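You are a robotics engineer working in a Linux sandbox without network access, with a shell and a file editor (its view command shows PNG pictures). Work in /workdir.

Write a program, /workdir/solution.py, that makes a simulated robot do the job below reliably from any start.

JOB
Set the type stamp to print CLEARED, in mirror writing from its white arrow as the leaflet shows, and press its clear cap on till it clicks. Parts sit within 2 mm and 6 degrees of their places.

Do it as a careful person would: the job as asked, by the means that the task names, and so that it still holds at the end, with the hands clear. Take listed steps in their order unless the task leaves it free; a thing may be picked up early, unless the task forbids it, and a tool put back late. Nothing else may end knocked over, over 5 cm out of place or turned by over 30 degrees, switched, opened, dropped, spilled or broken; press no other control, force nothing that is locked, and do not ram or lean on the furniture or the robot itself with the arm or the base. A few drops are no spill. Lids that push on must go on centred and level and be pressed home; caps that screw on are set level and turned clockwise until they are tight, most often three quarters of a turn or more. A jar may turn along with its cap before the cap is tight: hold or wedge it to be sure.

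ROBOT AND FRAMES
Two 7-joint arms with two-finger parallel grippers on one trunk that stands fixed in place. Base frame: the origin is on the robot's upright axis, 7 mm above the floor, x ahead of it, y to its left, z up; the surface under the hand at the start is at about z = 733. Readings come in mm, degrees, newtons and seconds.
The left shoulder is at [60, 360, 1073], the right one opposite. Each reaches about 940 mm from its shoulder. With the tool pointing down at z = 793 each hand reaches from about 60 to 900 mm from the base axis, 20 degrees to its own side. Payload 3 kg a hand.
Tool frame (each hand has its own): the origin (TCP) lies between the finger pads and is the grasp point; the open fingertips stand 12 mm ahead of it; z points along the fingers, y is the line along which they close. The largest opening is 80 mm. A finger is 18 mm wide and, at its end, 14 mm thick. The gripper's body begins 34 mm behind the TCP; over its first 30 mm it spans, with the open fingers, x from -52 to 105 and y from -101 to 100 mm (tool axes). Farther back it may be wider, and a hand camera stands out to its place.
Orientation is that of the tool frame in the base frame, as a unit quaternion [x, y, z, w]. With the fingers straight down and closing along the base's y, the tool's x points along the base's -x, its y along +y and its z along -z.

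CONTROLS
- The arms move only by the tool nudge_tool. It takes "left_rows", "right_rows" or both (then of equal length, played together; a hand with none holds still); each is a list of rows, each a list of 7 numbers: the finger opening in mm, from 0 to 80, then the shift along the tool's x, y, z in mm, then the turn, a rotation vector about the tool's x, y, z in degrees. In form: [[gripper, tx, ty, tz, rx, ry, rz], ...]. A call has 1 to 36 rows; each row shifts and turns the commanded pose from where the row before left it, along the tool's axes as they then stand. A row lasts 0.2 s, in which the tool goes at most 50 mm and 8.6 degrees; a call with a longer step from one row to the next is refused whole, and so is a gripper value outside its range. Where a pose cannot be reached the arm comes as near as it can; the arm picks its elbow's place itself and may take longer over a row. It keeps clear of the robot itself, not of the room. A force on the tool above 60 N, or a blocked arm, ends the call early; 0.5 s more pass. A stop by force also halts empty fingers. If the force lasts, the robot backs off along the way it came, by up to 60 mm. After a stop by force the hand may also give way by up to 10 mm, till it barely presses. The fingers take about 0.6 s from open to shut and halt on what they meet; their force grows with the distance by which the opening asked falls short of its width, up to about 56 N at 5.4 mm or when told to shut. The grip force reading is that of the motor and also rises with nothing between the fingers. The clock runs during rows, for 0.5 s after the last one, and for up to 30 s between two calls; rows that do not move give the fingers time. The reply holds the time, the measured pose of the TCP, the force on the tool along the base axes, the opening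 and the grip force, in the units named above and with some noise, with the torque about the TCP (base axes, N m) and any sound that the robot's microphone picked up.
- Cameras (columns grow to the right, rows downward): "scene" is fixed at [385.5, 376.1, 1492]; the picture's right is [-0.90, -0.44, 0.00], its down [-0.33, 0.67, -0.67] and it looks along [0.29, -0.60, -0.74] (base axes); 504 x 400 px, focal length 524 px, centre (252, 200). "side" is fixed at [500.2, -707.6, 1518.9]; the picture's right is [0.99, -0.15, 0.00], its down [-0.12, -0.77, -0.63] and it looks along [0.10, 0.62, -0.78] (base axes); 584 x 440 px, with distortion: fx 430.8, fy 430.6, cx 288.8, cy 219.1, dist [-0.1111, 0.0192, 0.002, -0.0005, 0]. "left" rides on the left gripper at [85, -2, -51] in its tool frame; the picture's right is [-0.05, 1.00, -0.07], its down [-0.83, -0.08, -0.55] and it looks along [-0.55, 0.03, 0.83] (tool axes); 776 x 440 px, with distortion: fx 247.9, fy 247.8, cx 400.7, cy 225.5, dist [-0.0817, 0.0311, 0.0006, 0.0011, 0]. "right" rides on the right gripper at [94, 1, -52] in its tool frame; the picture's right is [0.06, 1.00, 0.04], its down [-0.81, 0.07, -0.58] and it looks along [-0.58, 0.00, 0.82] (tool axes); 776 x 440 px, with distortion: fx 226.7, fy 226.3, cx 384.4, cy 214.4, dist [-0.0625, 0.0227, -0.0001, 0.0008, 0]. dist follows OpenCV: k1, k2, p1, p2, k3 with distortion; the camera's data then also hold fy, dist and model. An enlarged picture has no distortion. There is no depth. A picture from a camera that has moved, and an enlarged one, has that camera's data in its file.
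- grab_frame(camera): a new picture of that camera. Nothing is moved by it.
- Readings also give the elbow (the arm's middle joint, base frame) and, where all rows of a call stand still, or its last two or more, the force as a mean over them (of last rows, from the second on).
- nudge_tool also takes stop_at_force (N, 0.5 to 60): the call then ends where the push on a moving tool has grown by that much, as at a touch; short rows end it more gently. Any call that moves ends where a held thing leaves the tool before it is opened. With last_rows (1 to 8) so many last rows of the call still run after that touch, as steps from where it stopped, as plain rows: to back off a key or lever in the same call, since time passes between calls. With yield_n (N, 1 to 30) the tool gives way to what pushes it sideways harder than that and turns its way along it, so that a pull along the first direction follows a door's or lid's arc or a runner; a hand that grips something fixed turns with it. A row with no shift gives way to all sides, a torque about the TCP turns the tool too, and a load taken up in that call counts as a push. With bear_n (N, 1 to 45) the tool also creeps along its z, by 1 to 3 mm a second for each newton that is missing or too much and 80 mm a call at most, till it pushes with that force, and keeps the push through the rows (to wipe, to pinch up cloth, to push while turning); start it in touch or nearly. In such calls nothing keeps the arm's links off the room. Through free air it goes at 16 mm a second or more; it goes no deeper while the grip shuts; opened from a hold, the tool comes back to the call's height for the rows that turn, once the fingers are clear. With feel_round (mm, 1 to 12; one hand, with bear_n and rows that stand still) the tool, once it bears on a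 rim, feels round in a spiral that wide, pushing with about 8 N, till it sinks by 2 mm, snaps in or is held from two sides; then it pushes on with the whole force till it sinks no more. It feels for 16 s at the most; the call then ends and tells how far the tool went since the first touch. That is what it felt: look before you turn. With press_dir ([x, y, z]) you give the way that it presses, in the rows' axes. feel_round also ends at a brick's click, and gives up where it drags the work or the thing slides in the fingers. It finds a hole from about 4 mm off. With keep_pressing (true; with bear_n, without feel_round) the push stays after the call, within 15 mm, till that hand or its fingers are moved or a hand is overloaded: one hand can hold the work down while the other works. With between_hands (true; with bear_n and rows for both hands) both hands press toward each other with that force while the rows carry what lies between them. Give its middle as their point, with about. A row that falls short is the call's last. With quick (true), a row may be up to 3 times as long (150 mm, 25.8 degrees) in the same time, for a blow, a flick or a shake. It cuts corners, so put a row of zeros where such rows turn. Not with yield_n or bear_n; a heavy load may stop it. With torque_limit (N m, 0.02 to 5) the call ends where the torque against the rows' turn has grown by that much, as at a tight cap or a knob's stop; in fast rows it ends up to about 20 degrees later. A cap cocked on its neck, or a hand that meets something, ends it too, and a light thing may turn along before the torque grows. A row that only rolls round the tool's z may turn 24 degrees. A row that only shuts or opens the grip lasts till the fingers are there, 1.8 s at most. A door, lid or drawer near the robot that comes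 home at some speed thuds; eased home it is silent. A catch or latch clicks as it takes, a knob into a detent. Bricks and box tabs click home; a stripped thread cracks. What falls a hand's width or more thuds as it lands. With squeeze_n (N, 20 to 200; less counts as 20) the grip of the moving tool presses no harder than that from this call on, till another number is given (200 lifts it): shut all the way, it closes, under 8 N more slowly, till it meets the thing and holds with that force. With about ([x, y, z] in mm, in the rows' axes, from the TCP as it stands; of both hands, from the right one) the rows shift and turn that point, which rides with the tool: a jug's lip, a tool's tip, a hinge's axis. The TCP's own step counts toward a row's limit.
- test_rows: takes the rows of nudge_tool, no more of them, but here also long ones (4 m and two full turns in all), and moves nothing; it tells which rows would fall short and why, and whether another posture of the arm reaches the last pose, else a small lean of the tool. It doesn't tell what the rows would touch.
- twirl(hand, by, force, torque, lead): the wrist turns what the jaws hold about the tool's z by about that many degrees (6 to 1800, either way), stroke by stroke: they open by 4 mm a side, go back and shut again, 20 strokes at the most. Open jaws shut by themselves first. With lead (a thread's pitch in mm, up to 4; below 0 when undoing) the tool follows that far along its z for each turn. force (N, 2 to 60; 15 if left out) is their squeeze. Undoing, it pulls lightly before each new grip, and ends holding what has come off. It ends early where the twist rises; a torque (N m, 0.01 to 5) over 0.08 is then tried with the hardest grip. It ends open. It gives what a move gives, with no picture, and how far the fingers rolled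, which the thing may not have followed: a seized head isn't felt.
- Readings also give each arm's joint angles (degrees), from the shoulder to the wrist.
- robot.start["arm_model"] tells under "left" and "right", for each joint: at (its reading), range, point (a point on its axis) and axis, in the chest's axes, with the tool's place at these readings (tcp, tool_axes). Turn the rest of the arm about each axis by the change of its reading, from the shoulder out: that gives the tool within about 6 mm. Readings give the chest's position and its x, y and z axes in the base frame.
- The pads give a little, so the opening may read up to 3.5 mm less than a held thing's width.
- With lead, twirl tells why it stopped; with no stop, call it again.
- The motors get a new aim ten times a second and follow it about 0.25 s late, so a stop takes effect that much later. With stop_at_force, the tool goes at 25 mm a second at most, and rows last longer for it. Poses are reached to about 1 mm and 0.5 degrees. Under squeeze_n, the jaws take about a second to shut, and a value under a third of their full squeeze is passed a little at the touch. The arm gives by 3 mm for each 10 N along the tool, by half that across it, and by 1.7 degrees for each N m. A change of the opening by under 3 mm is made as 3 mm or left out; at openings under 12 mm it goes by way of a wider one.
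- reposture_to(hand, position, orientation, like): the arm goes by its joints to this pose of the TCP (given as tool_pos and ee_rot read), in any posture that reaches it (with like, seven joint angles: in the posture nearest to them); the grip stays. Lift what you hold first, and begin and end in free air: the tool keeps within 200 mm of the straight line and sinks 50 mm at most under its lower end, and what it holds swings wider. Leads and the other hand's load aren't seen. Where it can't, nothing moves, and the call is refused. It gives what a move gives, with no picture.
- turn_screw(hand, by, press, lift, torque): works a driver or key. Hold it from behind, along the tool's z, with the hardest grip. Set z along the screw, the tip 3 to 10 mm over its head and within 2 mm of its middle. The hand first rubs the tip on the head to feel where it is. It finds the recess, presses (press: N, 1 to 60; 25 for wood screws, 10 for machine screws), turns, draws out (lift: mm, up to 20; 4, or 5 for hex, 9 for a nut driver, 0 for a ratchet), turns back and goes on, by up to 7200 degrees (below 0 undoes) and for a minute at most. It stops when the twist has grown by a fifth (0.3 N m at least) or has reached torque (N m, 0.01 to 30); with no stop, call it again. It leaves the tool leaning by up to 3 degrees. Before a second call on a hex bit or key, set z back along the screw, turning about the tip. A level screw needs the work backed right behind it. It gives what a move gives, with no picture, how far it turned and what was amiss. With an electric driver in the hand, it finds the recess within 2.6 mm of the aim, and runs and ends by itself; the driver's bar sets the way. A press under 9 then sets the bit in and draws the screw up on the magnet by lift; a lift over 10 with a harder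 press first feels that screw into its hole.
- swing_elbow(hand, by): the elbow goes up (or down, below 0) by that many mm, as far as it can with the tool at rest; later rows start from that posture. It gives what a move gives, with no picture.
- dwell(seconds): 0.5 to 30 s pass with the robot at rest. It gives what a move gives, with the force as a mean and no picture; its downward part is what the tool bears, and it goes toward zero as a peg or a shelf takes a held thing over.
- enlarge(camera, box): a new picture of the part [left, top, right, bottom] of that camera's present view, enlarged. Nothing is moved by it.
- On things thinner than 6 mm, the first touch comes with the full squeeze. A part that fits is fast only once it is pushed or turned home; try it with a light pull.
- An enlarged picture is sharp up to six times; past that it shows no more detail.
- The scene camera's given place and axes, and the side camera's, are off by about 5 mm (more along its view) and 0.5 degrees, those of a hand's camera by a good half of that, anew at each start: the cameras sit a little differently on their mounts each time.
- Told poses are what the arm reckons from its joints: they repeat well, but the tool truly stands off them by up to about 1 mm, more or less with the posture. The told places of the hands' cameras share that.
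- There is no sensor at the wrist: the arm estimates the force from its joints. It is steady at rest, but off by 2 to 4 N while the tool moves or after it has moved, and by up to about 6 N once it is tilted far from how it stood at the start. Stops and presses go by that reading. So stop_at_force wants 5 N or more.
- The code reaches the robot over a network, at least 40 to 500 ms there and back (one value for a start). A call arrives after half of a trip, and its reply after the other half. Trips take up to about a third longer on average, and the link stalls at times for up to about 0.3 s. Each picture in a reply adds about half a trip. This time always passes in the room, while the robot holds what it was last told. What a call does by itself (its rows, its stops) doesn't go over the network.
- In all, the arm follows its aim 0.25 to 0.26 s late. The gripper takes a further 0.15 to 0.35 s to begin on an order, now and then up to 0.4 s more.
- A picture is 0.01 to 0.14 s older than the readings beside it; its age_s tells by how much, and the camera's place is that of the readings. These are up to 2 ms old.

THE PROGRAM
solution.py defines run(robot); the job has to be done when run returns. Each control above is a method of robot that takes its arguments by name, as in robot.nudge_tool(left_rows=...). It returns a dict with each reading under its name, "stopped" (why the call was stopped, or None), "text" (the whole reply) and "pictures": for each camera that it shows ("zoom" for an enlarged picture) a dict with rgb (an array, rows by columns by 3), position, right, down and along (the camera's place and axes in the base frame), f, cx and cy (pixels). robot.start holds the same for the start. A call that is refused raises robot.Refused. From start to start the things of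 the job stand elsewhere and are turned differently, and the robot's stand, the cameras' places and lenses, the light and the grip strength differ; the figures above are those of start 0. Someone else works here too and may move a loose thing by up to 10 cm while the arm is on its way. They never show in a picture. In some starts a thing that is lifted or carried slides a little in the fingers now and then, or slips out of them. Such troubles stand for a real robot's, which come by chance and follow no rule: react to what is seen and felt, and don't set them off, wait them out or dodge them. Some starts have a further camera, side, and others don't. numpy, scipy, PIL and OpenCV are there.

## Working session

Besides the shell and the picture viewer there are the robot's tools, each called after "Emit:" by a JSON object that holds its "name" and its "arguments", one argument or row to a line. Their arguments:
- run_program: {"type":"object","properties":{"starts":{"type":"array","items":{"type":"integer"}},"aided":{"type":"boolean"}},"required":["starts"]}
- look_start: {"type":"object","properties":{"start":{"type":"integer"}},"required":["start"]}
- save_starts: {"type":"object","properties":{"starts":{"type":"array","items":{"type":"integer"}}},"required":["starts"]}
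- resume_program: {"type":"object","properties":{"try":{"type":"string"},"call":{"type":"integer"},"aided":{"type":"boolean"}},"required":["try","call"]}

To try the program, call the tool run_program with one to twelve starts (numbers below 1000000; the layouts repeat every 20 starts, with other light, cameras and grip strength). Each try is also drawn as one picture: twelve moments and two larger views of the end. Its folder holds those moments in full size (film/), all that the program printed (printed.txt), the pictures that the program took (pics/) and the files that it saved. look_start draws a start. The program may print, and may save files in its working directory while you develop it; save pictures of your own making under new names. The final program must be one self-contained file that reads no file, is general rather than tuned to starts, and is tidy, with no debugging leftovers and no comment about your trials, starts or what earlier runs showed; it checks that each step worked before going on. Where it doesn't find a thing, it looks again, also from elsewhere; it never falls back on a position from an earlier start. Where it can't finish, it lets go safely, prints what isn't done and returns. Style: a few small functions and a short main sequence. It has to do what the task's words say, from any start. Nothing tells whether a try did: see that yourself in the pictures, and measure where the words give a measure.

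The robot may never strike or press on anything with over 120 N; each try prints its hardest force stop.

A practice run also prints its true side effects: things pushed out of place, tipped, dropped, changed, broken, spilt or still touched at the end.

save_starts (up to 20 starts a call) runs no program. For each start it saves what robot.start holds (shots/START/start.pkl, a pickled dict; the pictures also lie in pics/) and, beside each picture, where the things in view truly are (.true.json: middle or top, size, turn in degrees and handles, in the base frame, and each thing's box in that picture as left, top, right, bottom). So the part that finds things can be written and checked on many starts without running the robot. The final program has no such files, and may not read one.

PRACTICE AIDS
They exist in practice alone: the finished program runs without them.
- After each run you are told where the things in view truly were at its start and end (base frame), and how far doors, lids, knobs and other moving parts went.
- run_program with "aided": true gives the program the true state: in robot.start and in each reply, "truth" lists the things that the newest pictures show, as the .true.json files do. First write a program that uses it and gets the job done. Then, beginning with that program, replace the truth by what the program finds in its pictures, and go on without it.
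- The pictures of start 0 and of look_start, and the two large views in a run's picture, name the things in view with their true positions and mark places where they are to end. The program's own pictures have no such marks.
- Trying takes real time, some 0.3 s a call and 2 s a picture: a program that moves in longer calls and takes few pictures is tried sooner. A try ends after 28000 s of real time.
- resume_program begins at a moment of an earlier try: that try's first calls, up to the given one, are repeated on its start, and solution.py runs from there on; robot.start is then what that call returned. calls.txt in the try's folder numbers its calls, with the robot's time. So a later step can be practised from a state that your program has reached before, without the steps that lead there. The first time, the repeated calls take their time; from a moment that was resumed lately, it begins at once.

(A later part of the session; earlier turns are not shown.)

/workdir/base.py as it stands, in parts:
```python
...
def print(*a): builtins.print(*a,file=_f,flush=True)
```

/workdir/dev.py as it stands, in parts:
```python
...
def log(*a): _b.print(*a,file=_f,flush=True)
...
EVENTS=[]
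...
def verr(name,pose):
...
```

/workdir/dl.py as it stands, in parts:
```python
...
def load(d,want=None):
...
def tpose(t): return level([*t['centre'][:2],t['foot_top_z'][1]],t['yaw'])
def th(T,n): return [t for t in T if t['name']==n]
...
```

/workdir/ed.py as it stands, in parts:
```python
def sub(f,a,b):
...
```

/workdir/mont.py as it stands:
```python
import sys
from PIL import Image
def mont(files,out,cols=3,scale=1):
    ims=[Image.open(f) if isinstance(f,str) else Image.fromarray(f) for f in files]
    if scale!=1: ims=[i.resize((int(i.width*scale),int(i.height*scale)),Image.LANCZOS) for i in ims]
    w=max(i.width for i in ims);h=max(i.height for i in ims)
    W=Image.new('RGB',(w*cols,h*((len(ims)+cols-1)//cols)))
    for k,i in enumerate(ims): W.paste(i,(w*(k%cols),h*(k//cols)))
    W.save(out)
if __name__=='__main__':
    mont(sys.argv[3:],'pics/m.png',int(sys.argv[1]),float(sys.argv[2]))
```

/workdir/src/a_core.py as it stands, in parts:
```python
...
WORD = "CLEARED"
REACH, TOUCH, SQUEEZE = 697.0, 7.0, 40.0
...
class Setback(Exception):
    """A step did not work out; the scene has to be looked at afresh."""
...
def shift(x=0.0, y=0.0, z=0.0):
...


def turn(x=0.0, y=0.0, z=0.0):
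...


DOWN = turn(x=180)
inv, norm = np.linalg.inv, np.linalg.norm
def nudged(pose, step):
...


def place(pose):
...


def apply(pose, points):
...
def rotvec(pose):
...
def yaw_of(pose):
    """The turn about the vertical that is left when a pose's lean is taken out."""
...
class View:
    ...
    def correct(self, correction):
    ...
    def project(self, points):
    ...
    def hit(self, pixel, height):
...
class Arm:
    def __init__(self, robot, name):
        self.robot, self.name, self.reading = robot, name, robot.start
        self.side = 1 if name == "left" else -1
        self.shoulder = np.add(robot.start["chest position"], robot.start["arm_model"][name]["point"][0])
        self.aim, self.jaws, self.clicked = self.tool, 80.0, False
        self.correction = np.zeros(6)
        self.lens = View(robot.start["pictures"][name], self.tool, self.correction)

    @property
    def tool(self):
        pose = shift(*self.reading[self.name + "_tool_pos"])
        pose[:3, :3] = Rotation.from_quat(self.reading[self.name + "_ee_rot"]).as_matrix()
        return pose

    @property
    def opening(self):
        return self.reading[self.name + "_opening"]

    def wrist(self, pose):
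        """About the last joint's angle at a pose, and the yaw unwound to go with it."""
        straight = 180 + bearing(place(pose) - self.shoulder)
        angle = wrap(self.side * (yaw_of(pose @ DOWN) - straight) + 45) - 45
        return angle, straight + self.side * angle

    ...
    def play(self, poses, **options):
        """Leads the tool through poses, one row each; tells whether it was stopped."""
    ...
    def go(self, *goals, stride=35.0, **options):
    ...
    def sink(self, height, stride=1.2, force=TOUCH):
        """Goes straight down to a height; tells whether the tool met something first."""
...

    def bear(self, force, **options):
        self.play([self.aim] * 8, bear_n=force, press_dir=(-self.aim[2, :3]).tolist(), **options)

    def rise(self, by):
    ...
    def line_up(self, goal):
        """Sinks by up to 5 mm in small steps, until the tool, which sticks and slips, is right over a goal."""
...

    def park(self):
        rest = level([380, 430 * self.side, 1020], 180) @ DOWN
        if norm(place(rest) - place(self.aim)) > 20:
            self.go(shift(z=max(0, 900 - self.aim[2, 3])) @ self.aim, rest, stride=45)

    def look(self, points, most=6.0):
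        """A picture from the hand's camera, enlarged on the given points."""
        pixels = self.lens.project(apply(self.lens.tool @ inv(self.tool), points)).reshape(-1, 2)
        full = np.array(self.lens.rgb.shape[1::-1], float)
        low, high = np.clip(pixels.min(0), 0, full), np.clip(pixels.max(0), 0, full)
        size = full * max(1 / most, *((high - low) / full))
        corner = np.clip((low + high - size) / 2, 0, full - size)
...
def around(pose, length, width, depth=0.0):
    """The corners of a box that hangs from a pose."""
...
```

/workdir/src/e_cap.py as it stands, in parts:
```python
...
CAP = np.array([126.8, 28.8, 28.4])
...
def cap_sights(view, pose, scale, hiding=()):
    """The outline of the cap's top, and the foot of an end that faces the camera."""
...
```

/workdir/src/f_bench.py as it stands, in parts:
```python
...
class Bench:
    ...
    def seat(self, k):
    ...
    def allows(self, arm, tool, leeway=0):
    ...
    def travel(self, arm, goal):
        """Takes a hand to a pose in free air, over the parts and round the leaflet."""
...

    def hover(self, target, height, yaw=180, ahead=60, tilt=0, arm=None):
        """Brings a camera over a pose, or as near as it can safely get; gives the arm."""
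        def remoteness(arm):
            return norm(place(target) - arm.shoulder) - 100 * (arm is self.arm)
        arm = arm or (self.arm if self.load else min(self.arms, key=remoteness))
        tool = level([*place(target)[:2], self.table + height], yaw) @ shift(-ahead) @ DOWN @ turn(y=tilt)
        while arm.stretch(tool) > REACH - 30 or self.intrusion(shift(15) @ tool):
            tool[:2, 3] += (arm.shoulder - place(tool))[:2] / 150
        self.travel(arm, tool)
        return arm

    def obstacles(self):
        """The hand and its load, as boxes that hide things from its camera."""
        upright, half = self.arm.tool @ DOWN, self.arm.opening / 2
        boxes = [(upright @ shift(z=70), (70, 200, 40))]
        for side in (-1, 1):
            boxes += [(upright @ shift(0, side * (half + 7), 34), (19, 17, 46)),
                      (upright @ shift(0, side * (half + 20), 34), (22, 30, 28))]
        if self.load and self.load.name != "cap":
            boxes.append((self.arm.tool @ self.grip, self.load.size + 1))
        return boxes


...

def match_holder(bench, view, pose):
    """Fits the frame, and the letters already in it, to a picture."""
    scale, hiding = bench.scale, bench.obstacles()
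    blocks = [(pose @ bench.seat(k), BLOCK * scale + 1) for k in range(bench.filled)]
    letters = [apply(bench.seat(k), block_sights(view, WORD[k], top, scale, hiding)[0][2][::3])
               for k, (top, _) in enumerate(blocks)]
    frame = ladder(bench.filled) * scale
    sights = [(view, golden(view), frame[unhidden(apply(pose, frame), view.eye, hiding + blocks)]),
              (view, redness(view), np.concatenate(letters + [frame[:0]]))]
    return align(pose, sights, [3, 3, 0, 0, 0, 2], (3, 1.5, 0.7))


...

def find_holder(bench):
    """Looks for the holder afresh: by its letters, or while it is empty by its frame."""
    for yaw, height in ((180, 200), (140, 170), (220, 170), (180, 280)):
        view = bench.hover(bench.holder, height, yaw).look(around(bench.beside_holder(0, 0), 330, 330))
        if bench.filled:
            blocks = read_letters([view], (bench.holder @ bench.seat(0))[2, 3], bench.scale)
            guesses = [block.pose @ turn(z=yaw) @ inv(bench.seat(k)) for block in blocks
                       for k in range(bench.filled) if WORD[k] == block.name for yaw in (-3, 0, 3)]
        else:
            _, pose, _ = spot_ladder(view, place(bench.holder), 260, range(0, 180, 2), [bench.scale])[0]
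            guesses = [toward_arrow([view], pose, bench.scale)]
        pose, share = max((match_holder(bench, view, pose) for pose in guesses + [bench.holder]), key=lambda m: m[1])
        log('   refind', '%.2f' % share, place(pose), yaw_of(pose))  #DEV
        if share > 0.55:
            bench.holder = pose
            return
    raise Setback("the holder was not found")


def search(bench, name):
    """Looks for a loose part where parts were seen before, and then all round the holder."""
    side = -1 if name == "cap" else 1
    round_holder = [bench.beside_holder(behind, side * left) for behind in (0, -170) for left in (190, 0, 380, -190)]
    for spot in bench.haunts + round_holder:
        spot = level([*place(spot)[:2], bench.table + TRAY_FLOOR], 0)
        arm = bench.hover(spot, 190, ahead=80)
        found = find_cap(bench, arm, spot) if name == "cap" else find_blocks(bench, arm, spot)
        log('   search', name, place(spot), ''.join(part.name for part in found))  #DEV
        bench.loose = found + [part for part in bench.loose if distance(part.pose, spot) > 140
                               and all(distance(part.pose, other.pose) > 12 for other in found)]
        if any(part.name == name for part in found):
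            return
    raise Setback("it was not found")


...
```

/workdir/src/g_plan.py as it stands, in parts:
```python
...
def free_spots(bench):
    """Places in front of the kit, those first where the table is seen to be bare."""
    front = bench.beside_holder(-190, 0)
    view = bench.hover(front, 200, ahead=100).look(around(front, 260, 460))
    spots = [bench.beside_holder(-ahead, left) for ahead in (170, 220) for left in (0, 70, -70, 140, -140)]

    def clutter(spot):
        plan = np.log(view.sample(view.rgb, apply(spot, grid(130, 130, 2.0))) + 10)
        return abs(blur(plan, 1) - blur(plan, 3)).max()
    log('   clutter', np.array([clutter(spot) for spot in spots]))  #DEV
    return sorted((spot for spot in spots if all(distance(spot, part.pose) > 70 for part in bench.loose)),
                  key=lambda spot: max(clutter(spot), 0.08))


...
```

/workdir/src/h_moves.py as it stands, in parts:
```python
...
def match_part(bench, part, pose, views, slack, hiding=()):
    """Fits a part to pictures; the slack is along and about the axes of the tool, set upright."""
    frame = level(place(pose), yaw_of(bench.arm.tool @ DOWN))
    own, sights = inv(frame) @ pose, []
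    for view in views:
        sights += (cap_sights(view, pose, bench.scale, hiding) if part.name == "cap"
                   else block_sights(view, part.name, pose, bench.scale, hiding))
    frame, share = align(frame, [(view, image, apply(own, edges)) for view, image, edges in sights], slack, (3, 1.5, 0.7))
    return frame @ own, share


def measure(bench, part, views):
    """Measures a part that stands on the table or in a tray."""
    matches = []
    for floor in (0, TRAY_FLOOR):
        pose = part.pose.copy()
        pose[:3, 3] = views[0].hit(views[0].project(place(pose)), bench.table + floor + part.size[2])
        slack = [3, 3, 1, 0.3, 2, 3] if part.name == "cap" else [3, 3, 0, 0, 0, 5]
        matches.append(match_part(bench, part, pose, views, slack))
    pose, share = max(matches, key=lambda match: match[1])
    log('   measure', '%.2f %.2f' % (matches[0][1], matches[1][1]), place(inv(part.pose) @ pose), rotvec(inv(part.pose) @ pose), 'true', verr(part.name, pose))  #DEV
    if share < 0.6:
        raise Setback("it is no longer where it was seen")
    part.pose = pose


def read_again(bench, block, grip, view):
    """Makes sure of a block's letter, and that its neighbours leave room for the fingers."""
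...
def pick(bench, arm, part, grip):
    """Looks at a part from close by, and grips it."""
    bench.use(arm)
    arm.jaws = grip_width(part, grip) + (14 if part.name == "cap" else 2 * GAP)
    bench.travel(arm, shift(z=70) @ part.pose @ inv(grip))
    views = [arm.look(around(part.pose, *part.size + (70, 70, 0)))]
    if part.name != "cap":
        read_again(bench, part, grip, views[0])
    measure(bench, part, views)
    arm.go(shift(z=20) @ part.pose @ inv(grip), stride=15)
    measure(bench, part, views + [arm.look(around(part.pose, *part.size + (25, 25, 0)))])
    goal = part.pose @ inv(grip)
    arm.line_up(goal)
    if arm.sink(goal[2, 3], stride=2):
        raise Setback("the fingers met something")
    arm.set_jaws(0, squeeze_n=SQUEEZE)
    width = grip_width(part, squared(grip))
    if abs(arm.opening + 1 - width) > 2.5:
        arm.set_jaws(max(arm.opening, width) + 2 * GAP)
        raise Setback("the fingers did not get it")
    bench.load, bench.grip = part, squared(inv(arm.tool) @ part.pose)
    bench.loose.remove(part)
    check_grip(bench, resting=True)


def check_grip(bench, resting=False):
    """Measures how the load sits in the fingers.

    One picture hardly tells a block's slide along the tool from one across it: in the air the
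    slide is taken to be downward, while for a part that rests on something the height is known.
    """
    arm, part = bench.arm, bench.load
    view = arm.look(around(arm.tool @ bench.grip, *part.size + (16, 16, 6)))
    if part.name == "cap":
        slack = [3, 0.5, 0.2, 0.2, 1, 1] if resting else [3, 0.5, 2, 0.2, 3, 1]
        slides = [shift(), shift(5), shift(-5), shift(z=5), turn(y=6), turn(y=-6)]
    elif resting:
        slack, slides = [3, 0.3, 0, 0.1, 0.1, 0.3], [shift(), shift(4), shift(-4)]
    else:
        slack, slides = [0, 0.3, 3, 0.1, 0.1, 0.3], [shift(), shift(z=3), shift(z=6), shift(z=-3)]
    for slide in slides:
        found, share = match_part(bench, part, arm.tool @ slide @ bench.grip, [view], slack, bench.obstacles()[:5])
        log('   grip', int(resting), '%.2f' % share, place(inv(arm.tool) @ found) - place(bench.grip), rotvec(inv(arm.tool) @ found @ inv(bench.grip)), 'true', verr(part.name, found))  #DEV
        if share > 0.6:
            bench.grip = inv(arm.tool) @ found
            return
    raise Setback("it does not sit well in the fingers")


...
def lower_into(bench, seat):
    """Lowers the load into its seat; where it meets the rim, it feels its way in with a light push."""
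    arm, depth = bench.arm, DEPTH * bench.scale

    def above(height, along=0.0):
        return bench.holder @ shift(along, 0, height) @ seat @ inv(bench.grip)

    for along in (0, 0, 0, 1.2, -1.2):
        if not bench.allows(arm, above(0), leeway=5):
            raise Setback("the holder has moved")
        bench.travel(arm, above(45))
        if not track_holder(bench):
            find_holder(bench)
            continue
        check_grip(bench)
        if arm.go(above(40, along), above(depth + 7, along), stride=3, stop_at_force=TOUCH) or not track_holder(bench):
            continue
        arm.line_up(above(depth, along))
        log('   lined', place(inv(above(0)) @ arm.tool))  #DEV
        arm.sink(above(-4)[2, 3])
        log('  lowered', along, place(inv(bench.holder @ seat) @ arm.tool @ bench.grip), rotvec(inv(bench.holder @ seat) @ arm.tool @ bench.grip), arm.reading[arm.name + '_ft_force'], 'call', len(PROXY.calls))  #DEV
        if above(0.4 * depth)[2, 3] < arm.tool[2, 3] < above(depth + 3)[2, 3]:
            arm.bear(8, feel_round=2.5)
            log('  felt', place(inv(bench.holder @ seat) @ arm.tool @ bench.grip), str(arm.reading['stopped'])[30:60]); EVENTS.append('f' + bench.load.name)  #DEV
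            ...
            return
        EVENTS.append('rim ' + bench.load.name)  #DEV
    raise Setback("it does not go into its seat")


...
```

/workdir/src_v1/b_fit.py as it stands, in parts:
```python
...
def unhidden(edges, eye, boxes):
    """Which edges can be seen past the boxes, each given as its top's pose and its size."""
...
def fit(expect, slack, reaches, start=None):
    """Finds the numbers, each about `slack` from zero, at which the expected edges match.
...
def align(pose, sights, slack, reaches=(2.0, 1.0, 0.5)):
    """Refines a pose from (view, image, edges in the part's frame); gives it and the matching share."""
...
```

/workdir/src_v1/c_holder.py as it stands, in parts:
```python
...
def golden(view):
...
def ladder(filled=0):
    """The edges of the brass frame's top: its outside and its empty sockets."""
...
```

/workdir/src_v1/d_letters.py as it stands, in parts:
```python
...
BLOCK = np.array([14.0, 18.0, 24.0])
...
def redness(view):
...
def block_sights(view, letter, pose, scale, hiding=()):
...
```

```bash
cd /workdir && python3 - <<'E'
exec(open('/workdir/dl.py').read())
start,calls=pickle.load(open('runs/015_start39/log.pkl','rb'))
print(start['right_joint angles'])
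last=None
for i,(n,k,r,t) in enumerate(calls):
    if 'right_rows' in k:
        q=np.array(r['right_joint angles'])
        if last is None or abs(q-last)[[0,2]].max()>25 or i>246: print(i+1,t.split('>')[-4],np.round(r['right_tool_pos']),q.round(),r['right_elbow']);last=q
print([v for a,v in calls[248][2].items() if 'reach' in a])
fs=[load('015_start28',lambda t,n:'free_spots' in t)[0].file]+[v.file for v in load('015_start32',lambda t,n:'find_blocks' in t)[:1]]+[v.file for v in load('015_start35',lambda t,n:n in(247,249))]
ims=[np.array(Image.open(f).convert('RGB')) for f in fs]
Image.fromarray(np.vstack([np.hstack(ims[:2]),np.hstack(ims[2:])])).save('pics/m.png')
E
```

```text
[12.4, -6.3, 5.6, 124.3, 0.7, 61.9, 17.6]
2 achieve [ 600. -120. 1060.] [ 16.   8.   9. 110.  -1.  62.  25.] [177.0, -313.9, 1375.1]
87 use [ 380. -430. 1019.] [  7. -39. -20. 161. -15.  57.  -1.] [-73.9, -404.9, 1368.0]
152 pick [505. -52. 824.] [ 42.  23.  -7. 129.   6.  28. -82.] [215.9, -233.1, 1330.9]
162 lower_into [665. -19. 819.] [ 59.  51. -36.  90.  36.  50.  71.] [250.8, -138.0, 1217.9]
228 hover [ 769. -227.  919.] [ 155.  -53. -129.   81.  -42.   66.   32.] [343.1, -423.1, 1222.8]
249 bring [675. -40. 798.] [ 164.  -68. -122.   87.  -61.   61.  119.] [375.8, -378.1, 1153.1]
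251 bring [674. -39. 797.] [ 164.  -68. -122.   87.  -61.   61.  118.] [377.0, -378.0, 1151.1]
252 bring [675. -40. 797.] [ 164.  -68. -122.   87.  -61.   62.  118.] [377.0, -378.0, 1151.1]
253 bring [674. -39. 795.] [ 164.  -68. -122.   87.  -62.   61.  119.] [377.2, -380.2, 1151.3]
254 bring [676. -40. 795.] [ 164.  -68. -122.   87.  -62.   61.  119.] [376.9, -377.0, 1151.1]
255 bring [676. -40. 796.] [ 164.  -68. -122.   87.  -62.   61.  119.] [376.9, -377.0, 1151.1]
256 lower_into [677. -40. 780.] [ 164.  -70. -122.   86.  -64.   61.  118.] [380.0, -378.8, 1137.0]
257 bring [679. -43. 774.] [ 163.  -72. -122.   85.  -64.   60.  117.] [381.0, -383.0, 1131.0]
['row 9 (row 9: joint 1, 7 at its end (1 is at the shoulder); short by 4.0 mm and 1.0 degrees)']
```

View /workdir/pics/m.png

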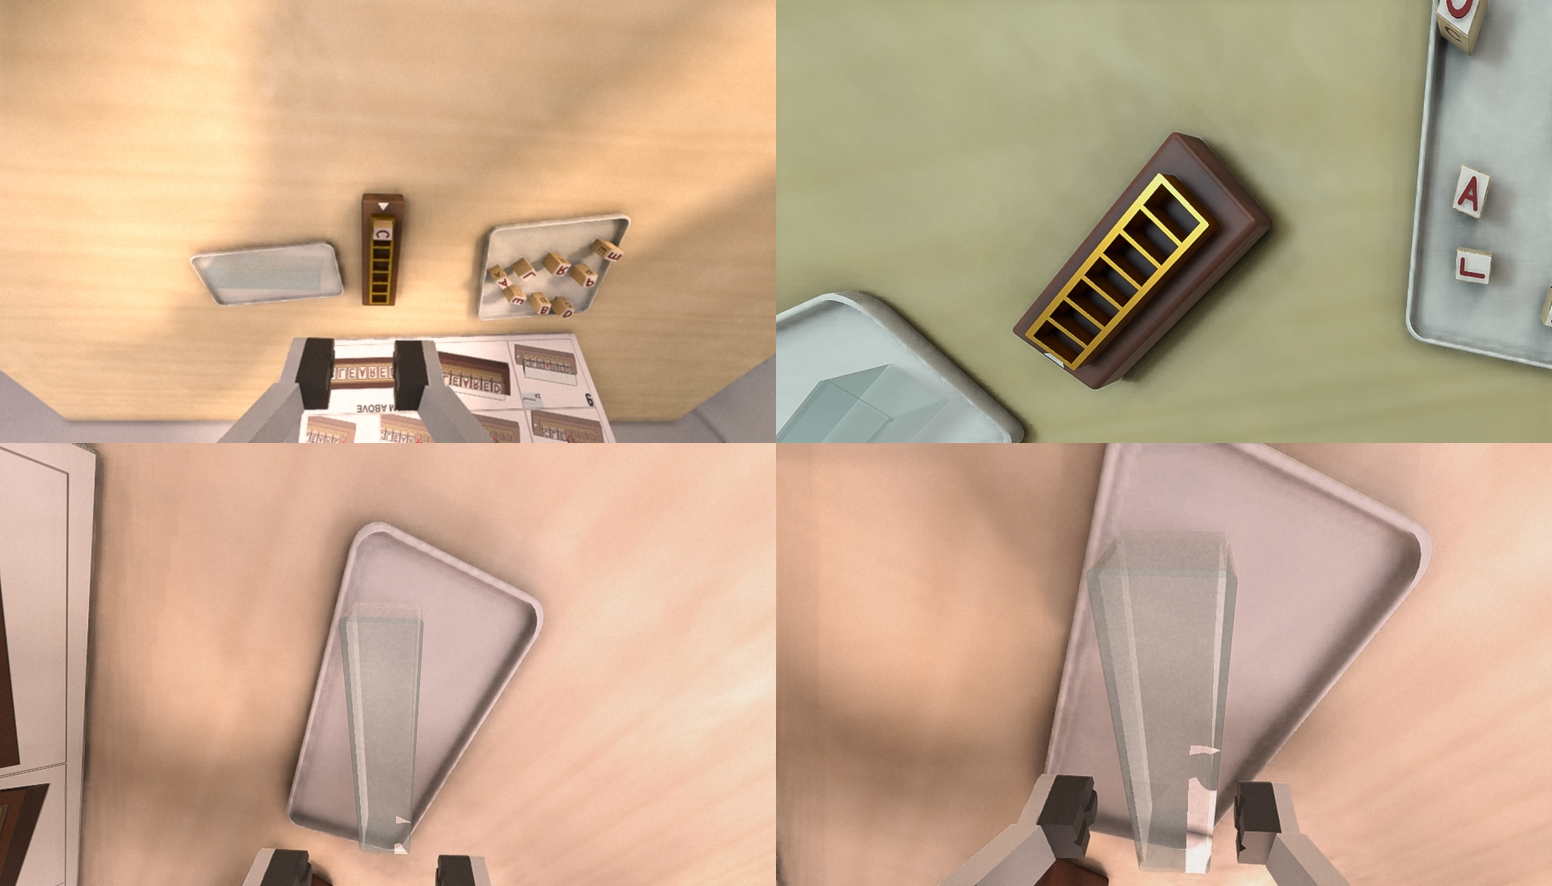

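```bash
cd /workdir
cat > t13.py <<'E'
exec(open('/workdir/dl.py').read())
cal=pickle.load(open('cal.pkl','rb'));R=[]
for s in range(12):
    V=load(f'008_start{s}',lambda t,n:t in('cap','capA'))
    corr,holder,scale=cal[(s,'right')]
    for v in V: v.correct(corr)
    pose=tpose(th(V[-1].truth,'stamp cap')[0]);pose[2,3]=holder[2,3]-29*scale+4+CAP[2]*scale
    S=[cap_sights(v,pose,scale)[0] for v in V]
    def expect(n): return [(v,im,apply(nudged(pose,n[:6]),e*(1+n[6:]/CAP/scale))) for v,im,e in S]
    n,share=fit(expect,[3,3,2,.2,.2,2,1,1,1],(3,1.5,.7,.5))
    R.append([scale,share,n[2],*(CAP*scale+n[6:])/scale])
R=np.array(sorted(R));print(R);print(R.mean(0),[np.polyfit(R[:,0],R[:,k]*R[:,0],1) for k in (3,4,5)])
E
python3 t13.py
```

```text
[[  0.94   0.87   0.08 126.51  28.53  27.76]
 [  0.95   0.92  -0.6  126.32  28.71  27.94]
 [  0.96   0.79   0.09 126.45  28.82  30.13]
 [  0.97   0.68  -1.01 126.87  28.75  27.62]
 [  0.97   0.68  -0.61 126.48  28.89  28.82]
 [  1.     0.34  -0.15 126.5   28.64  27.84]
 [  1.01   0.67  -1.38 127.02  29.21  27.79]
 [  1.02   0.72  -1.71 127.17  29.02  28.25]
 [  1.02   0.81  -1.06 126.97  28.76  28.18]
 [  1.03   0.81  -1.05 126.71  28.87  28.73]
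 [  1.03   0.73  -1.62 127.44  29.02  28.22]
 [  1.06   0.63  -0.78 126.94  29.09  28.68]]
[  1.     0.72  -0.82 126.78  28.86  28.33] [array([133.38,  -6.56]), array([32.56, -3.68]), array([28.39, -0.06])]
```

```bash
cd /workdir && python3 - <<'E'
from ed import sub
sub('a_core.py','''    def bear(self, force, **options):
        self.play([self.aim] * 8, bear_n=force, press_dir=(-self.aim[2, :3]).tolist(), **options)
''','''    def bear(self, force, wiggle=0.0):
        circles = [shift(wiggle * np.cos(angle), wiggle * np.sin(angle)) @ self.aim for angle in range(14)]
        self.play(circles + [self.aim], bear_n=force, press_dir=(-self.aim[2, :3]).tolist())
''')
sub('a_core.py','''            self.go(shift(z=max(0, 900 - self.aim[2, 3])) @ self.aim, rest, stride=45)
''','''            self.go(shift(z=max(0, 900 - self.aim[2, 3])) @ self.aim, rest, stride=45)
        if self.swivel > 12:
            with suppress(self.robot.Refused):
                self.reading = self.robot.reposture_to(
                    hand=self.name, position=place(rest).tolist(), orientation=[0, 1, 0, 0],
                    like=[12 * self.side, -38, 0, 161, 0, 57, 12 * self.side])
                self.aim = self.tool
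''')
sub('a_core.py','''    def park(self):
''','''    def park(self):
        """Takes the hand out of the way, and brings the elbow back up if it has swung aside."""
''')
sub('a_core.py','''    def wrist(self, pose):''','''    @property
    def swivel(self):
        return abs(self.reading[self.name + "_joint angles"][2])

    def wrist(self, pose):''')
sub('f_bench.py','''    def hover(self, target''','''    def travel_askew(self, arm, goal):
        """Travels to a pose, but ends turned well away: a second picture tells distance from height."""
        angle = arm.wrist(goal)[0]
        poses = [goal @ turn(z=-arm.side * by) for by in (80, -80, 50, -50, 25, -25) if abs(angle + by + 45) < 135]
        self.travel(arm, next((pose for pose in poses if self.allows(arm, pose)), goal))

    def hover(self, target''')
sub('f_bench.py','''    def obstacles(self):
        """The hand and its load, as boxes that hide things from its camera."""
        upright, half = self.arm.tool @ DOWN, self.arm.opening / 2
''','''    def obstacles(self, view):
        """The hand and its load, as boxes that hide things from its camera."""
        upright, half = view.tool @ DOWN, self.arm.opening / 2
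''')
sub('f_bench.py','boxes.append((self.arm.tool @ self.grip,','boxes.append((view.tool @ self.grip,')
s=open('src/f_bench.py').read()
a,b=s.index('def match_holder'),s.index('def find_holder')
s=s[:a]+'''def holder_sights(bench, view, pose):
    """What a picture shows of the frame and of the letters already in it."""
    scale, hiding = bench.scale, bench.obstacles(view)
    blocks = [(pose @ bench.seat(k), BLOCK * scale + 1) for k in range(bench.filled)]
    letters = [apply(bench.seat(k), block_sights(view, WORD[k], top, scale, hiding)[0][2][::3])
               for k, (top, _) in enumerate(blocks)]
    frame = ladder(bench.filled) * scale
    return [(view, golden(view), frame[unhidden(apply(pose, frame), view.eye, hiding + blocks)]),
            (view, redness(view), np.concatenate(letters + [frame[:0]]))]


def match_holder(bench, views, pose):
    sights = [sight for view in views for sight in holder_sights(bench, view, pose)]
    return align(pose, sights, [3, 3, len(views) - 1, 0, 0, 2], (3, 1.5, 0.7))


def track_holder(bench, earlier=None):
    """Measures the holder from where the hand is; gives the picture if it is still about there."""
    view = bench.arm.look(around(bench.holder, 140, 50))
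    pose, share = match_holder(bench, [view], bench.holder)
    log('   holder', '%.2f' % share, place(inv(bench.holder) @ pose), '%.2f' % yaw_of(inv(bench.holder) @ pose))  #DEV
    if share < 0.5:
        return None
    bench.holder = match_holder(bench, [earlier, view], pose)[0] if earlier else pose
    if earlier: log('   holder2', place(inv(pose) @ bench.holder), '%.2f' % yaw_of(inv(pose) @ bench.holder))  #DEV
    return view


'''+s[b:]
s=s.replace('match_holder(bench, view, pose) for pose in guesses','match_holder(bench, [view], pose) for pose in guesses')
s=s.replace('bench.hover(spot, 190, ahead=80)','bench.hover(spot, 200, ahead=0)').replace('view = bench.hover(bench.holder, height, yaw).look','view = bench.hover(bench.holder, height, yaw, -20).look')
open('src/f_bench.py','w').write(s)
sub('g_plan.py','bench.hover(front, 200, ahead=100)','bench.hover(front, 200, ahead=10)')
sub('h_moves.py','''        sights += (cap_sights(view, pose, bench.scale, hiding) if part.name == "cap"
                   else block_sights(view, part.name, pose, bench.scale, hiding))''','''        boxes = [*hiding, *bench.obstacles(view)[:5]]
        sights += (cap_sights(view, pose, bench.scale, boxes) if part.name == "cap"
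                   else block_sights(view, part.name, pose, bench.scale, boxes))''')
sub('h_moves.py',', [view], slack, bench.obstacles()[:5])',', [view], slack)')
sub('h_moves.py','''def measure(bench, part, views):''','''def measure(bench, part, view):''')
sub('h_moves.py','views[0].hit(views[0].project(place(pose)), bench','view.hit(view.project(place(pose)), bench')
sub('h_moves.py','matches.append(match_part(bench, part, pose, views, slack))','matches.append(match_part(bench, part, pose, [view], slack))')
sub('h_moves.py','''    bench.travel(arm, shift(z=70) @ part.pose @ inv(grip))
    views = [arm.look(around(part.pose, *part.size + (70, 70, 0)))]
    if part.name != "cap":
        read_again(bench, part, grip, views[0])
    measure(bench, part, views)
    arm.go(shift(z=20) @ part.pose @ inv(grip), stride=15)
    measure(bench, part, views + [arm.look(around(part.pose, *part.size + (25, 25, 0)))])
    goal = part.pose @ inv(grip)
    arm.line_up(goal)
''','''    bench.travel_askew(arm, shift(z=60) @ part.pose @ inv(grip))
    wide = arm.look(around(part.pose, *part.size + (70, 70, 0)))
    if part.name != "cap":
        read_again(bench, part, grip, wide)
    measure(bench, part, wide)
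    bench.travel(arm, shift(z=60) @ part.pose @ inv(grip))
    arm.go(shift(z=24) @ part.pose @ inv(grip), stride=15)
    close = arm.look(around(part.pose, *part.size + (25, 25, 0)))
    measure(bench, part, close)
    old = part.pose  #DEV
    part.pose, _ = match_part(bench, part, part.pose, [wide, close], [3, 3, 2, 0, 2 * (part.name == "cap"), 3])
    log('   both %.2f' % _, place(inv(old) @ part.pose), rotvec(inv(old) @ part.pose), 'true', verr(part.name, part.pose))  #DEV
    goal = part.pose @ inv(grip)
    arm.go(shift(z=21) @ goal)
    arm.line_up(goal)
''')
s=open('src/h_moves.py').read()
a,b=s.index('    for along in (0, 0, 0, 1.2'),s.index('    raise Setback("it does not go into its seat")')
s=s[:a]+'''    for along in (0, 0, 1.3, -1.3, 0):
        if not bench.allows(arm, above(0), leeway=5):
            raise Setback("the holder has moved")
        bench.travel_askew(arm, above(45))
        if not (askew := track_holder(bench)):
            find_holder(bench)
            continue
        bench.travel(arm, above(45))
        check_grip(bench)
        if arm.go(above(40, along), above(depth + 9, along), stride=3, stop_at_force=TOUCH) or not track_holder(bench, askew):
            continue
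        arm.go(above(depth + 7, along))
        arm.line_up(above(depth, along))
        log('   lined', place(inv(bench.holder @ seat) @ arm.tool @ bench.grip))  #DEV
        arm.sink(above(-4)[2, 3])
        log('  lowered', along, place(inv(bench.holder @ seat) @ arm.tool @ bench.grip), rotvec(inv(bench.holder @ seat) @ arm.tool @ bench.grip), arm.reading[arm.name + '_ft_force'], 'call', len(PROXY.calls))  #DEV
        if above(0.4 * depth)[2, 3] < arm.tool[2, 3] < above(depth + 3)[2, 3]:
            arm.bear(4, wiggle=1.4)
            arm.sink(above(-4)[2, 3])
            log('  felt', place(inv(bench.holder @ seat) @ arm.tool @ bench.grip)); EVENTS.append('f' + bench.load.name)  #DEV
        if arm.tool[2, 3] < above(0.4 * depth)[2, 3]:
            return
        EVENTS.append('rim ' + bench.load.name)  #DEV
'''+s[b:]
open('src/h_moves.py','w').write(s)
E
./build.sh
```

```text
1191 solution.py
```

Emit:
{"name": "run_program", "arguments": {
  "starts": [25,30,31,32,35,39],
  "aided": true
}}

```text
start 25: the program ran to its end; ended at 605 s after 366 calls; force stops 0; side effects: none; picture: runs/016_start25/film.png
truly, at the start (base frame, mm): stamp holder middle [681.0, -110.0, 748.0], turned 165.0 degrees; letter c block middle [638.0, 122.0, 749.0], turned 146.0 degrees; letter l block middle [757.0, 127.0, 749.0], turned -131.0 degrees; letter e block middle [677.0, 136.0, 749.0], turned 80.0 degrees; letter a block middle [698.0, 47.0, 749.0], turned -161.0 degrees; letter r block middle [633.0, 90.0, 749.0], turned 74.0 degrees; letter e block middle [739.0, 32.0, 749.0], turned -16.0 degrees; letter d block middle [691.0, 88.0, 749.0], turned 28.0 degrees; stamp cap middle [700.0, -319.0, 751.0], turned -130.0 degrees; cap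 tray middle [685.0, -323.0, 738.0], turned -127.0 degrees; letter p block middle [714.0, 148.0, 749.0], turned -102.0 degrees; type tray middle [703.0, 104.0, 738.0], turned -105.0 degrees; letter b block middle [747.0, 92.0, 749.0], turned -108.0 degrees
truly, at the end (base frame, mm): stamp holder middle [681.0, -109.0, 748.0], turned 166.0 degrees; letter c block middle [631.0, -97.0, 765.0], turned 166.0 degrees; letter l block middle [647.0, -101.0, 765.0], turned 166.0 degrees; letter e block middle [665.0, -105.0, 765.0], turned 166.0 degrees; letter a block middle [681.0, -109.0, 765.0], turned 166.0 degrees; letter r block middle [698.0, -113.0, 765.0], turned 166.0 degrees; letter e block middle [739.0, 32.0, 749.0], turned -16.0 degrees; letter d block middle [671.0, 146.0, 749.0], turned 28.0 degrees; stamp cap middle [700.0, -319.0, 751.0], turned -130.0 degrees; cap tray middle [685.0, -323.0, 738.0], turned -127.0 degrees
Not done: setting E: it is no longer where it was seen.
relay C; fC; fL; setting A: it is no longer where it was seen @138; setting A: it is no longer where it was seen @149; fA; rim A; fA; rim A; fA; rim A; fA; rim A; fA; rim A; setting A: it does not go into its seat @236; setting R: it is no longer where it was seen @281; setting R: it is no longer where it was seen @292; setting E: it is no longer where it was seen @331; setting E: it is no longer where it was seen @342; setting E: it is no longer where it was seen @353; setting E: it is no longer where it was seen @364

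start 30: the program ran to its end; ended at 454 s after 275 calls; force stops 0; side effects: none; picture: runs/016_start30/film.png
truly, at the start (base frame, mm): stamp holder middle [676.0, -13.0, 754.0], turned -48.0 degrees; letter c block middle [696.0, 102.0, 756.0], turned 66.0 degrees; letter l block middle [624.0, 239.0, 756.0], turned 19.0 degrees; letter e block middle [722.0, 203.0, 756.0], turned 17.0 degrees; letter a block middle [657.0, 125.0, 756.0], turned 74.0 degrees; letter r block middle [607.0, 115.0, 756.0], turned -162.0 degrees; letter e block middle [629.0, 184.0, 756.0], turned 141.0 degrees; letter d block middle [677.0, 160.0, 756.0], turned 124.0 degrees; stamp cap middle [760.0, -162.0, 757.0], turned -38.0 degrees; cap tray middle [768.0, -172.0, 746.0], turned -62.0 degrees; letter p block middle [674.0, 221.0, 756.0], turned -91.0 degrees; type tray middle [670.0, 171.0, 746.0], turned -94.0 degrees; type stamp leaflet middle [934.0, -33.0, 873.0], turned -74.0 degrees; letter b block middle [721.0, 167.0, 756.0], turned -97.0 degrees
truly, at the end (base frame, mm): stamp holder middle [677.0, -15.0, 754.0], turned -47.0 degrees; letter c block middle [710.0, -51.0, 770.0], turned -47.0 degrees; letter l block middle [699.0, -39.0, 770.0], turned -47.0 degrees; letter e block middle [688.0, -27.0, 770.0], turned -47.0 degrees; letter a block middle [677.0, -15.0, 770.0], turned -47.0 degrees; letter r block middle [666.0, -4.0, 770.0], turned -47.0 degrees; letter e block middle [655.0, 8.0, 770.0], turned -47.0 degrees; letter d block middle [644.0, 20.0, 770.0], turned -47.0 degrees; stamp cap middle [677.0, -15.0, 772.0], turned 133.0 degrees; letter p block middle [674.0, 221.0, 756.0], turned -91.0 degrees
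fcap; rim cap

start 31: the program ran to its end; ended at 577 s after 335 calls; force stops 0; side effects: none; picture: runs/016_start31/film.png
truly, at the start (base frame, mm): stamp holder middle [615.0, 21.0, 749.0], turned 165.0 degrees; letter c block middle [668.0, 161.0, 750.0], turned -65.0 degrees; letter l block middle [669.0, 245.0, 750.0], turned -141.0 degrees; letter e block middle [642.0, 147.0, 750.0], turned 30.0 degrees; letter a block middle [636.0, 186.0, 750.0], turned 177.0 degrees; letter r block middle [596.0, 209.0, 750.0], turned -31.0 degrees; letter e block middle [585.0, 128.0, 750.0], turned 164.0 degrees; letter d block middle [564.0, 228.0, 750.0], turned 158.0 degrees; stamp cap middle [564.0, -206.0, 752.0], turned 55.0 degrees; letter p block middle [630.0, 245.0, 750.0], turned -85.0 degrees; cap tray middle [579.0, -217.0, 739.0], turned -124.0 degrees; type tray middle [632.0, 197.0, 739.0], turned -88.0 degrees; letter b block middle [680.0, 199.0, 750.0], turned -91.0 degrees; type stamp leaflet middle [876.0, -11.0, 867.0], turned -93.0 degrees
truly, at the end (base frame, mm): stamp holder middle [615.0, 22.0, 749.0], turned 165.0 degrees; letter c block middle [564.0, 35.0, 767.0], turned 165.0 degrees; letter l block middle [581.0, 31.0, 767.0], turned 165.0 degrees; letter e block middle [648.0, 13.0, 767.0], turned 165.0 degrees; letter a block middle [615.0, 22.0, 767.0], turned 165.0 degrees; letter r block middle [631.0, 17.0, 767.0], turned 165.0 degrees; letter e block middle [598.0, 26.0, 767.0], turned 165.0 degrees; letter d block middle [665.0, 8.0, 767.0], turned 165.0 degrees; stamp cap middle [615.0, 22.0, 769.0], turned 165.0 degrees; cap tray middle [579.0, -217.0, 739.0], turned -124.0 degrees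; letter p block middle [630.0, 245.0, 750.0], turned -85.0 degrees; type tray middle [632.0, 197.0, 739.0], turned -88.0 degrees
relay C; setting L: it is no longer where it was seen @86; relay A; fcap

start 32: the program ran to its end; ended at 623 s after 363 calls; force stops 0; side effects: none; picture: runs/016_start32/film.png
truly, at the start (base frame, mm): stamp holder middle [660.0, 70.0, 761.0], turned -57.0 degrees; letter c block middle [568.0, 245.0, 763.0], turned 60.0 degrees; letter l block middle [659.0, 243.0, 763.0], turned -10.0 degrees; letter e block middle [649.0, 302.0, 763.0], turned -13.0 degrees; letter a block middle [628.0, 244.0, 763.0], turned 69.0 degrees; letter r block middle [705.0, 323.0, 763.0], turned 152.0 degrees; letter e block middle [590.0, 299.0, 763.0], turned -146.0 degrees; letter d block middle [594.0, 350.0, 763.0], turned 41.0 degrees; stamp cap middle [742.0, -140.0, 765.0], turned -60.0 degrees; cap tray middle [730.0, -150.0, 753.0], turned -74.0 degrees; letter p block middle [648.0, 343.0, 763.0], turned -102.0 degrees; type tray middle [637.0, 299.0, 753.0], turned -105.0 degrees; letter b block middle [681.0, 287.0, 763.0], turned -108.0 degrees
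truly, at the end (base frame, mm): stamp holder middle [661.0, 73.0, 761.0], turned -57.0 degrees; letter c block middle [688.0, 32.0, 778.0], turned -57.0 degrees; letter l block middle [679.0, 46.0, 778.0], turned -57.0 degrees; letter e block middle [670.0, 59.0, 778.0], turned -57.0 degrees; letter a block middle [661.0, 73.0, 778.0], turned -57.0 degrees; letter r block middle [652.0, 87.0, 778.0], turned -57.0 degrees; letter e block middle [643.0, 100.0, 778.0], turned -57.0 degrees; letter d block middle [634.0, 114.0, 778.0], turned -57.0 degrees; stamp cap middle [661.0, 73.0, 780.0], turned 123.0 degrees; letter p block middle [648.0, 343.0, 763.0], turned -102.0 degrees; type tray middle [637.0, 299.0, 753.0], turned -105.0 degrees; letter b block middle [681.0, 287.0, 763.0], turned -108.0 degrees
setting C: it is no longer where it was seen @41; setting L: it is no longer where it was seen @76; setting L: it is no longer where it was seen @87; relay R; setting E: it is no longer where it was seen @231; setting E: it is no longer where it was seen @242; fcap; rim cap

start 35: the program ran to its end; ended at 478 s after 322 calls; force stops 0; side effects: none; picture: runs/016_start35/film.png
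truly, at the start (base frame, mm): stamp holder middle [604.0, -51.0, 747.0], turned -103.0 degrees; letter c block middle [634.0, 139.0, 749.0], turned 48.0 degrees; letter l block middle [586.0, 126.0, 749.0], turned -94.0 degrees; letter e block middle [550.0, 164.0, 749.0], turned 80.0 degrees; letter a block middle [670.0, 197.0, 749.0], turned -105.0 degrees; letter r block middle [677.0, 120.0, 749.0], turned 8.0 degrees; letter e block middle [574.0, 85.0, 749.0], turned -116.0 degrees; letter d block middle [641.0, 94.0, 749.0], turned -36.0 degrees; stamp cap middle [615.0, -280.0, 751.0], turned -56.0 degrees; letter p block middle [610.0, 187.0, 749.0], turned -71.0 degrees; type tray middle [623.0, 142.0, 738.0], turned -74.0 degrees; letter b block middle [668.0, 154.0, 749.0], turned -77.0 degrees; cap tray middle [615.0, -280.0, 738.0], turned -76.0 degrees; type stamp leaflet middle [851.0, -102.0, 865.0], turned -88.0 degrees
truly, at the end (base frame, mm): stamp holder middle [607.0, -54.0, 747.0], turned -102.0 degrees; letter c block middle [596.0, -107.0, 766.0], turned -102.0 degrees; letter l block middle [599.0, -89.0, 766.0], turned -102.0 degrees; letter e block middle [603.0, -72.0, 766.0], turned -102.0 degrees; letter a block middle [607.0, -55.0, 766.0], turned -102.0 degrees; letter r block middle [610.0, -37.0, 766.0], turned -102.0 degrees; letter e block middle [614.0, -19.0, 766.0], turned -102.0 degrees; letter d block middle [618.0, -2.0, 766.0], turned -102.0 degrees; stamp cap middle [607.0, -54.0, 768.0], turned -102.0 degrees; cap tray middle [615.0, -280.0, 738.0], turned -76.0 degrees; letter p block middle [610.0, 187.0, 749.0], turned -71.0 degrees
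setting L: it is no longer where it was seen @66; fL; setting E: it is no longer where it was seen @104; fE; setting A: it is no longer where it was seen @144; setting A: it is no longer where it was seen @155; fR; fE

start 39: the program ran to its end; ended at 323 s after 238 calls; force stops 0; side effects: none; picture: runs/016_start39/film.png
truly, at the start (base frame, mm): stamp holder middle [677.0, -40.0, 745.0], turned -62.0 degrees; letter c block middle [629.0, 160.0, 746.0], turned -10.0 degrees; letter l block middle [630.0, 104.0, 746.0], turned 18.0 degrees; letter e block middle [607.0, 220.0, 746.0], turned -6.0 degrees; letter a block middle [683.0, 124.0, 746.0], turned 167.0 degrees; letter r block middle [745.0, 142.0, 746.0], turned 111.0 degrees; letter e block middle [688.0, 177.0, 746.0], turned -104.0 degrees; letter d block middle [732.0, 213.0, 746.0], turned -140.0 degrees; stamp cap middle [666.0, -290.0, 748.0], turned 93.0 degrees; letter p block middle [668.0, 208.0, 746.0], turned -77.0 degrees; letter b block middle [727.0, 167.0, 746.0], turned -83.0 degrees; type tray middle [677.0, 158.0, 735.0], turned -80.0 degrees; cap tray middle [682.0, -284.0, 735.0], turned -93.0 degrees
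truly, at the end (base frame, mm): stamp holder middle [677.0, -40.0, 745.0], turned -62.0 degrees; letter c block middle [693.0, -85.0, 766.0], turned -23.0 degrees; letter l block middle [630.0, 104.0, 746.0], turned 18.0 degrees; letter e block middle [607.0, 220.0, 746.0], turned -6.0 degrees; letter a block middle [683.0, 124.0, 746.0], turned 167.0 degrees; letter r block middle [745.0, 142.0, 746.0], turned 111.0 degrees; letter e block middle [688.0, 177.0, 746.0], turned -104.0 degrees; letter d block middle [732.0, 213.0, 746.0], turned -140.0 degrees; stamp cap middle [666.0, -290.0, 748.0], turned 93.0 degrees; cap tray middle [682.0, -284.0, 735.0], turned -93.0 degrees
Not done: setting C: it was not found.
setting C: the hand was stopped on its way @53; setting C: it was not found @107; setting C: it was not found @169; setting C: it was not found @236
```

```bash
cd /workdir; python3 st.py 016
```

```text
start25 Cr-(-0.1,-0.2) Ll-(-0.3,-0.0) El+(-0.7,0.0) Ar-(-0.8,0.2) Ar+(-0.3,-0.5) Rr+(0.7,-0.6)
start30 Cl+(0.8,-0.2) Ll+(0.2,0.6) El+(0.5,0.3) Al+(1.2,0.3) Rl+(0.5,-0.4) ElB+(0.8,0.5) DlB+(0.8,-0.5) capr-(-0.5,0.7)
start31 Cl+(0.0,-0.5) Ll+(-1.0,-0.5) El+(-0.4,-0.2) Al+(0.3,-0.5) Rl+(0.2,-0.6) El+(-0.2,0.4) Dl+(-0.6,-0.2) capr-(-0.4,0.6)
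start32 Cl+(0.7,0.2) Ll+(0.4,0.4) El+(0.4,0.4) Al+(-0.3,0.5) Rl+(0.1,0.2) El+(0.3,-0.4) Dl+(-0.5,0.4) capr-(0.1,0.6)
start35 Cl+(0.6,-0.4) Ll-(0.3,0.8) El-(0.3,-0.0) Al+(0.7,-0.1) Rl-(-0.1,0.3) El-(0.3,0.6) Dl+(-0.2,0.2) capr+(-0.1,-0.2)
start39 
blockA 32 ok 0.78 ok mean [ 0.14 -0.04] fail mean [-0.04  0.24]
blockB 2 ok 1.00 ok mean [0.78 0.02] fail mean [nan nan]
cap 4 ok 0.25 ok mean [-0.09 -0.16] fail mean [-0.26  0.64]/workdir/st.py:15: RuntimeWarning: Mean of empty slice.
  r=R[m];print(nm,len(r),'ok %.2f'%r[:,3].mean(),'ok mean',r[r[:,3]==1,4:].mean(0).round(2),'fail mean',r[r[:,3]==0,4:].mean(0).round(2))
numpy/_core/_methods.py:136: RuntimeWarning: invalid value encountered in divide
  ret = um.true_divide(
```

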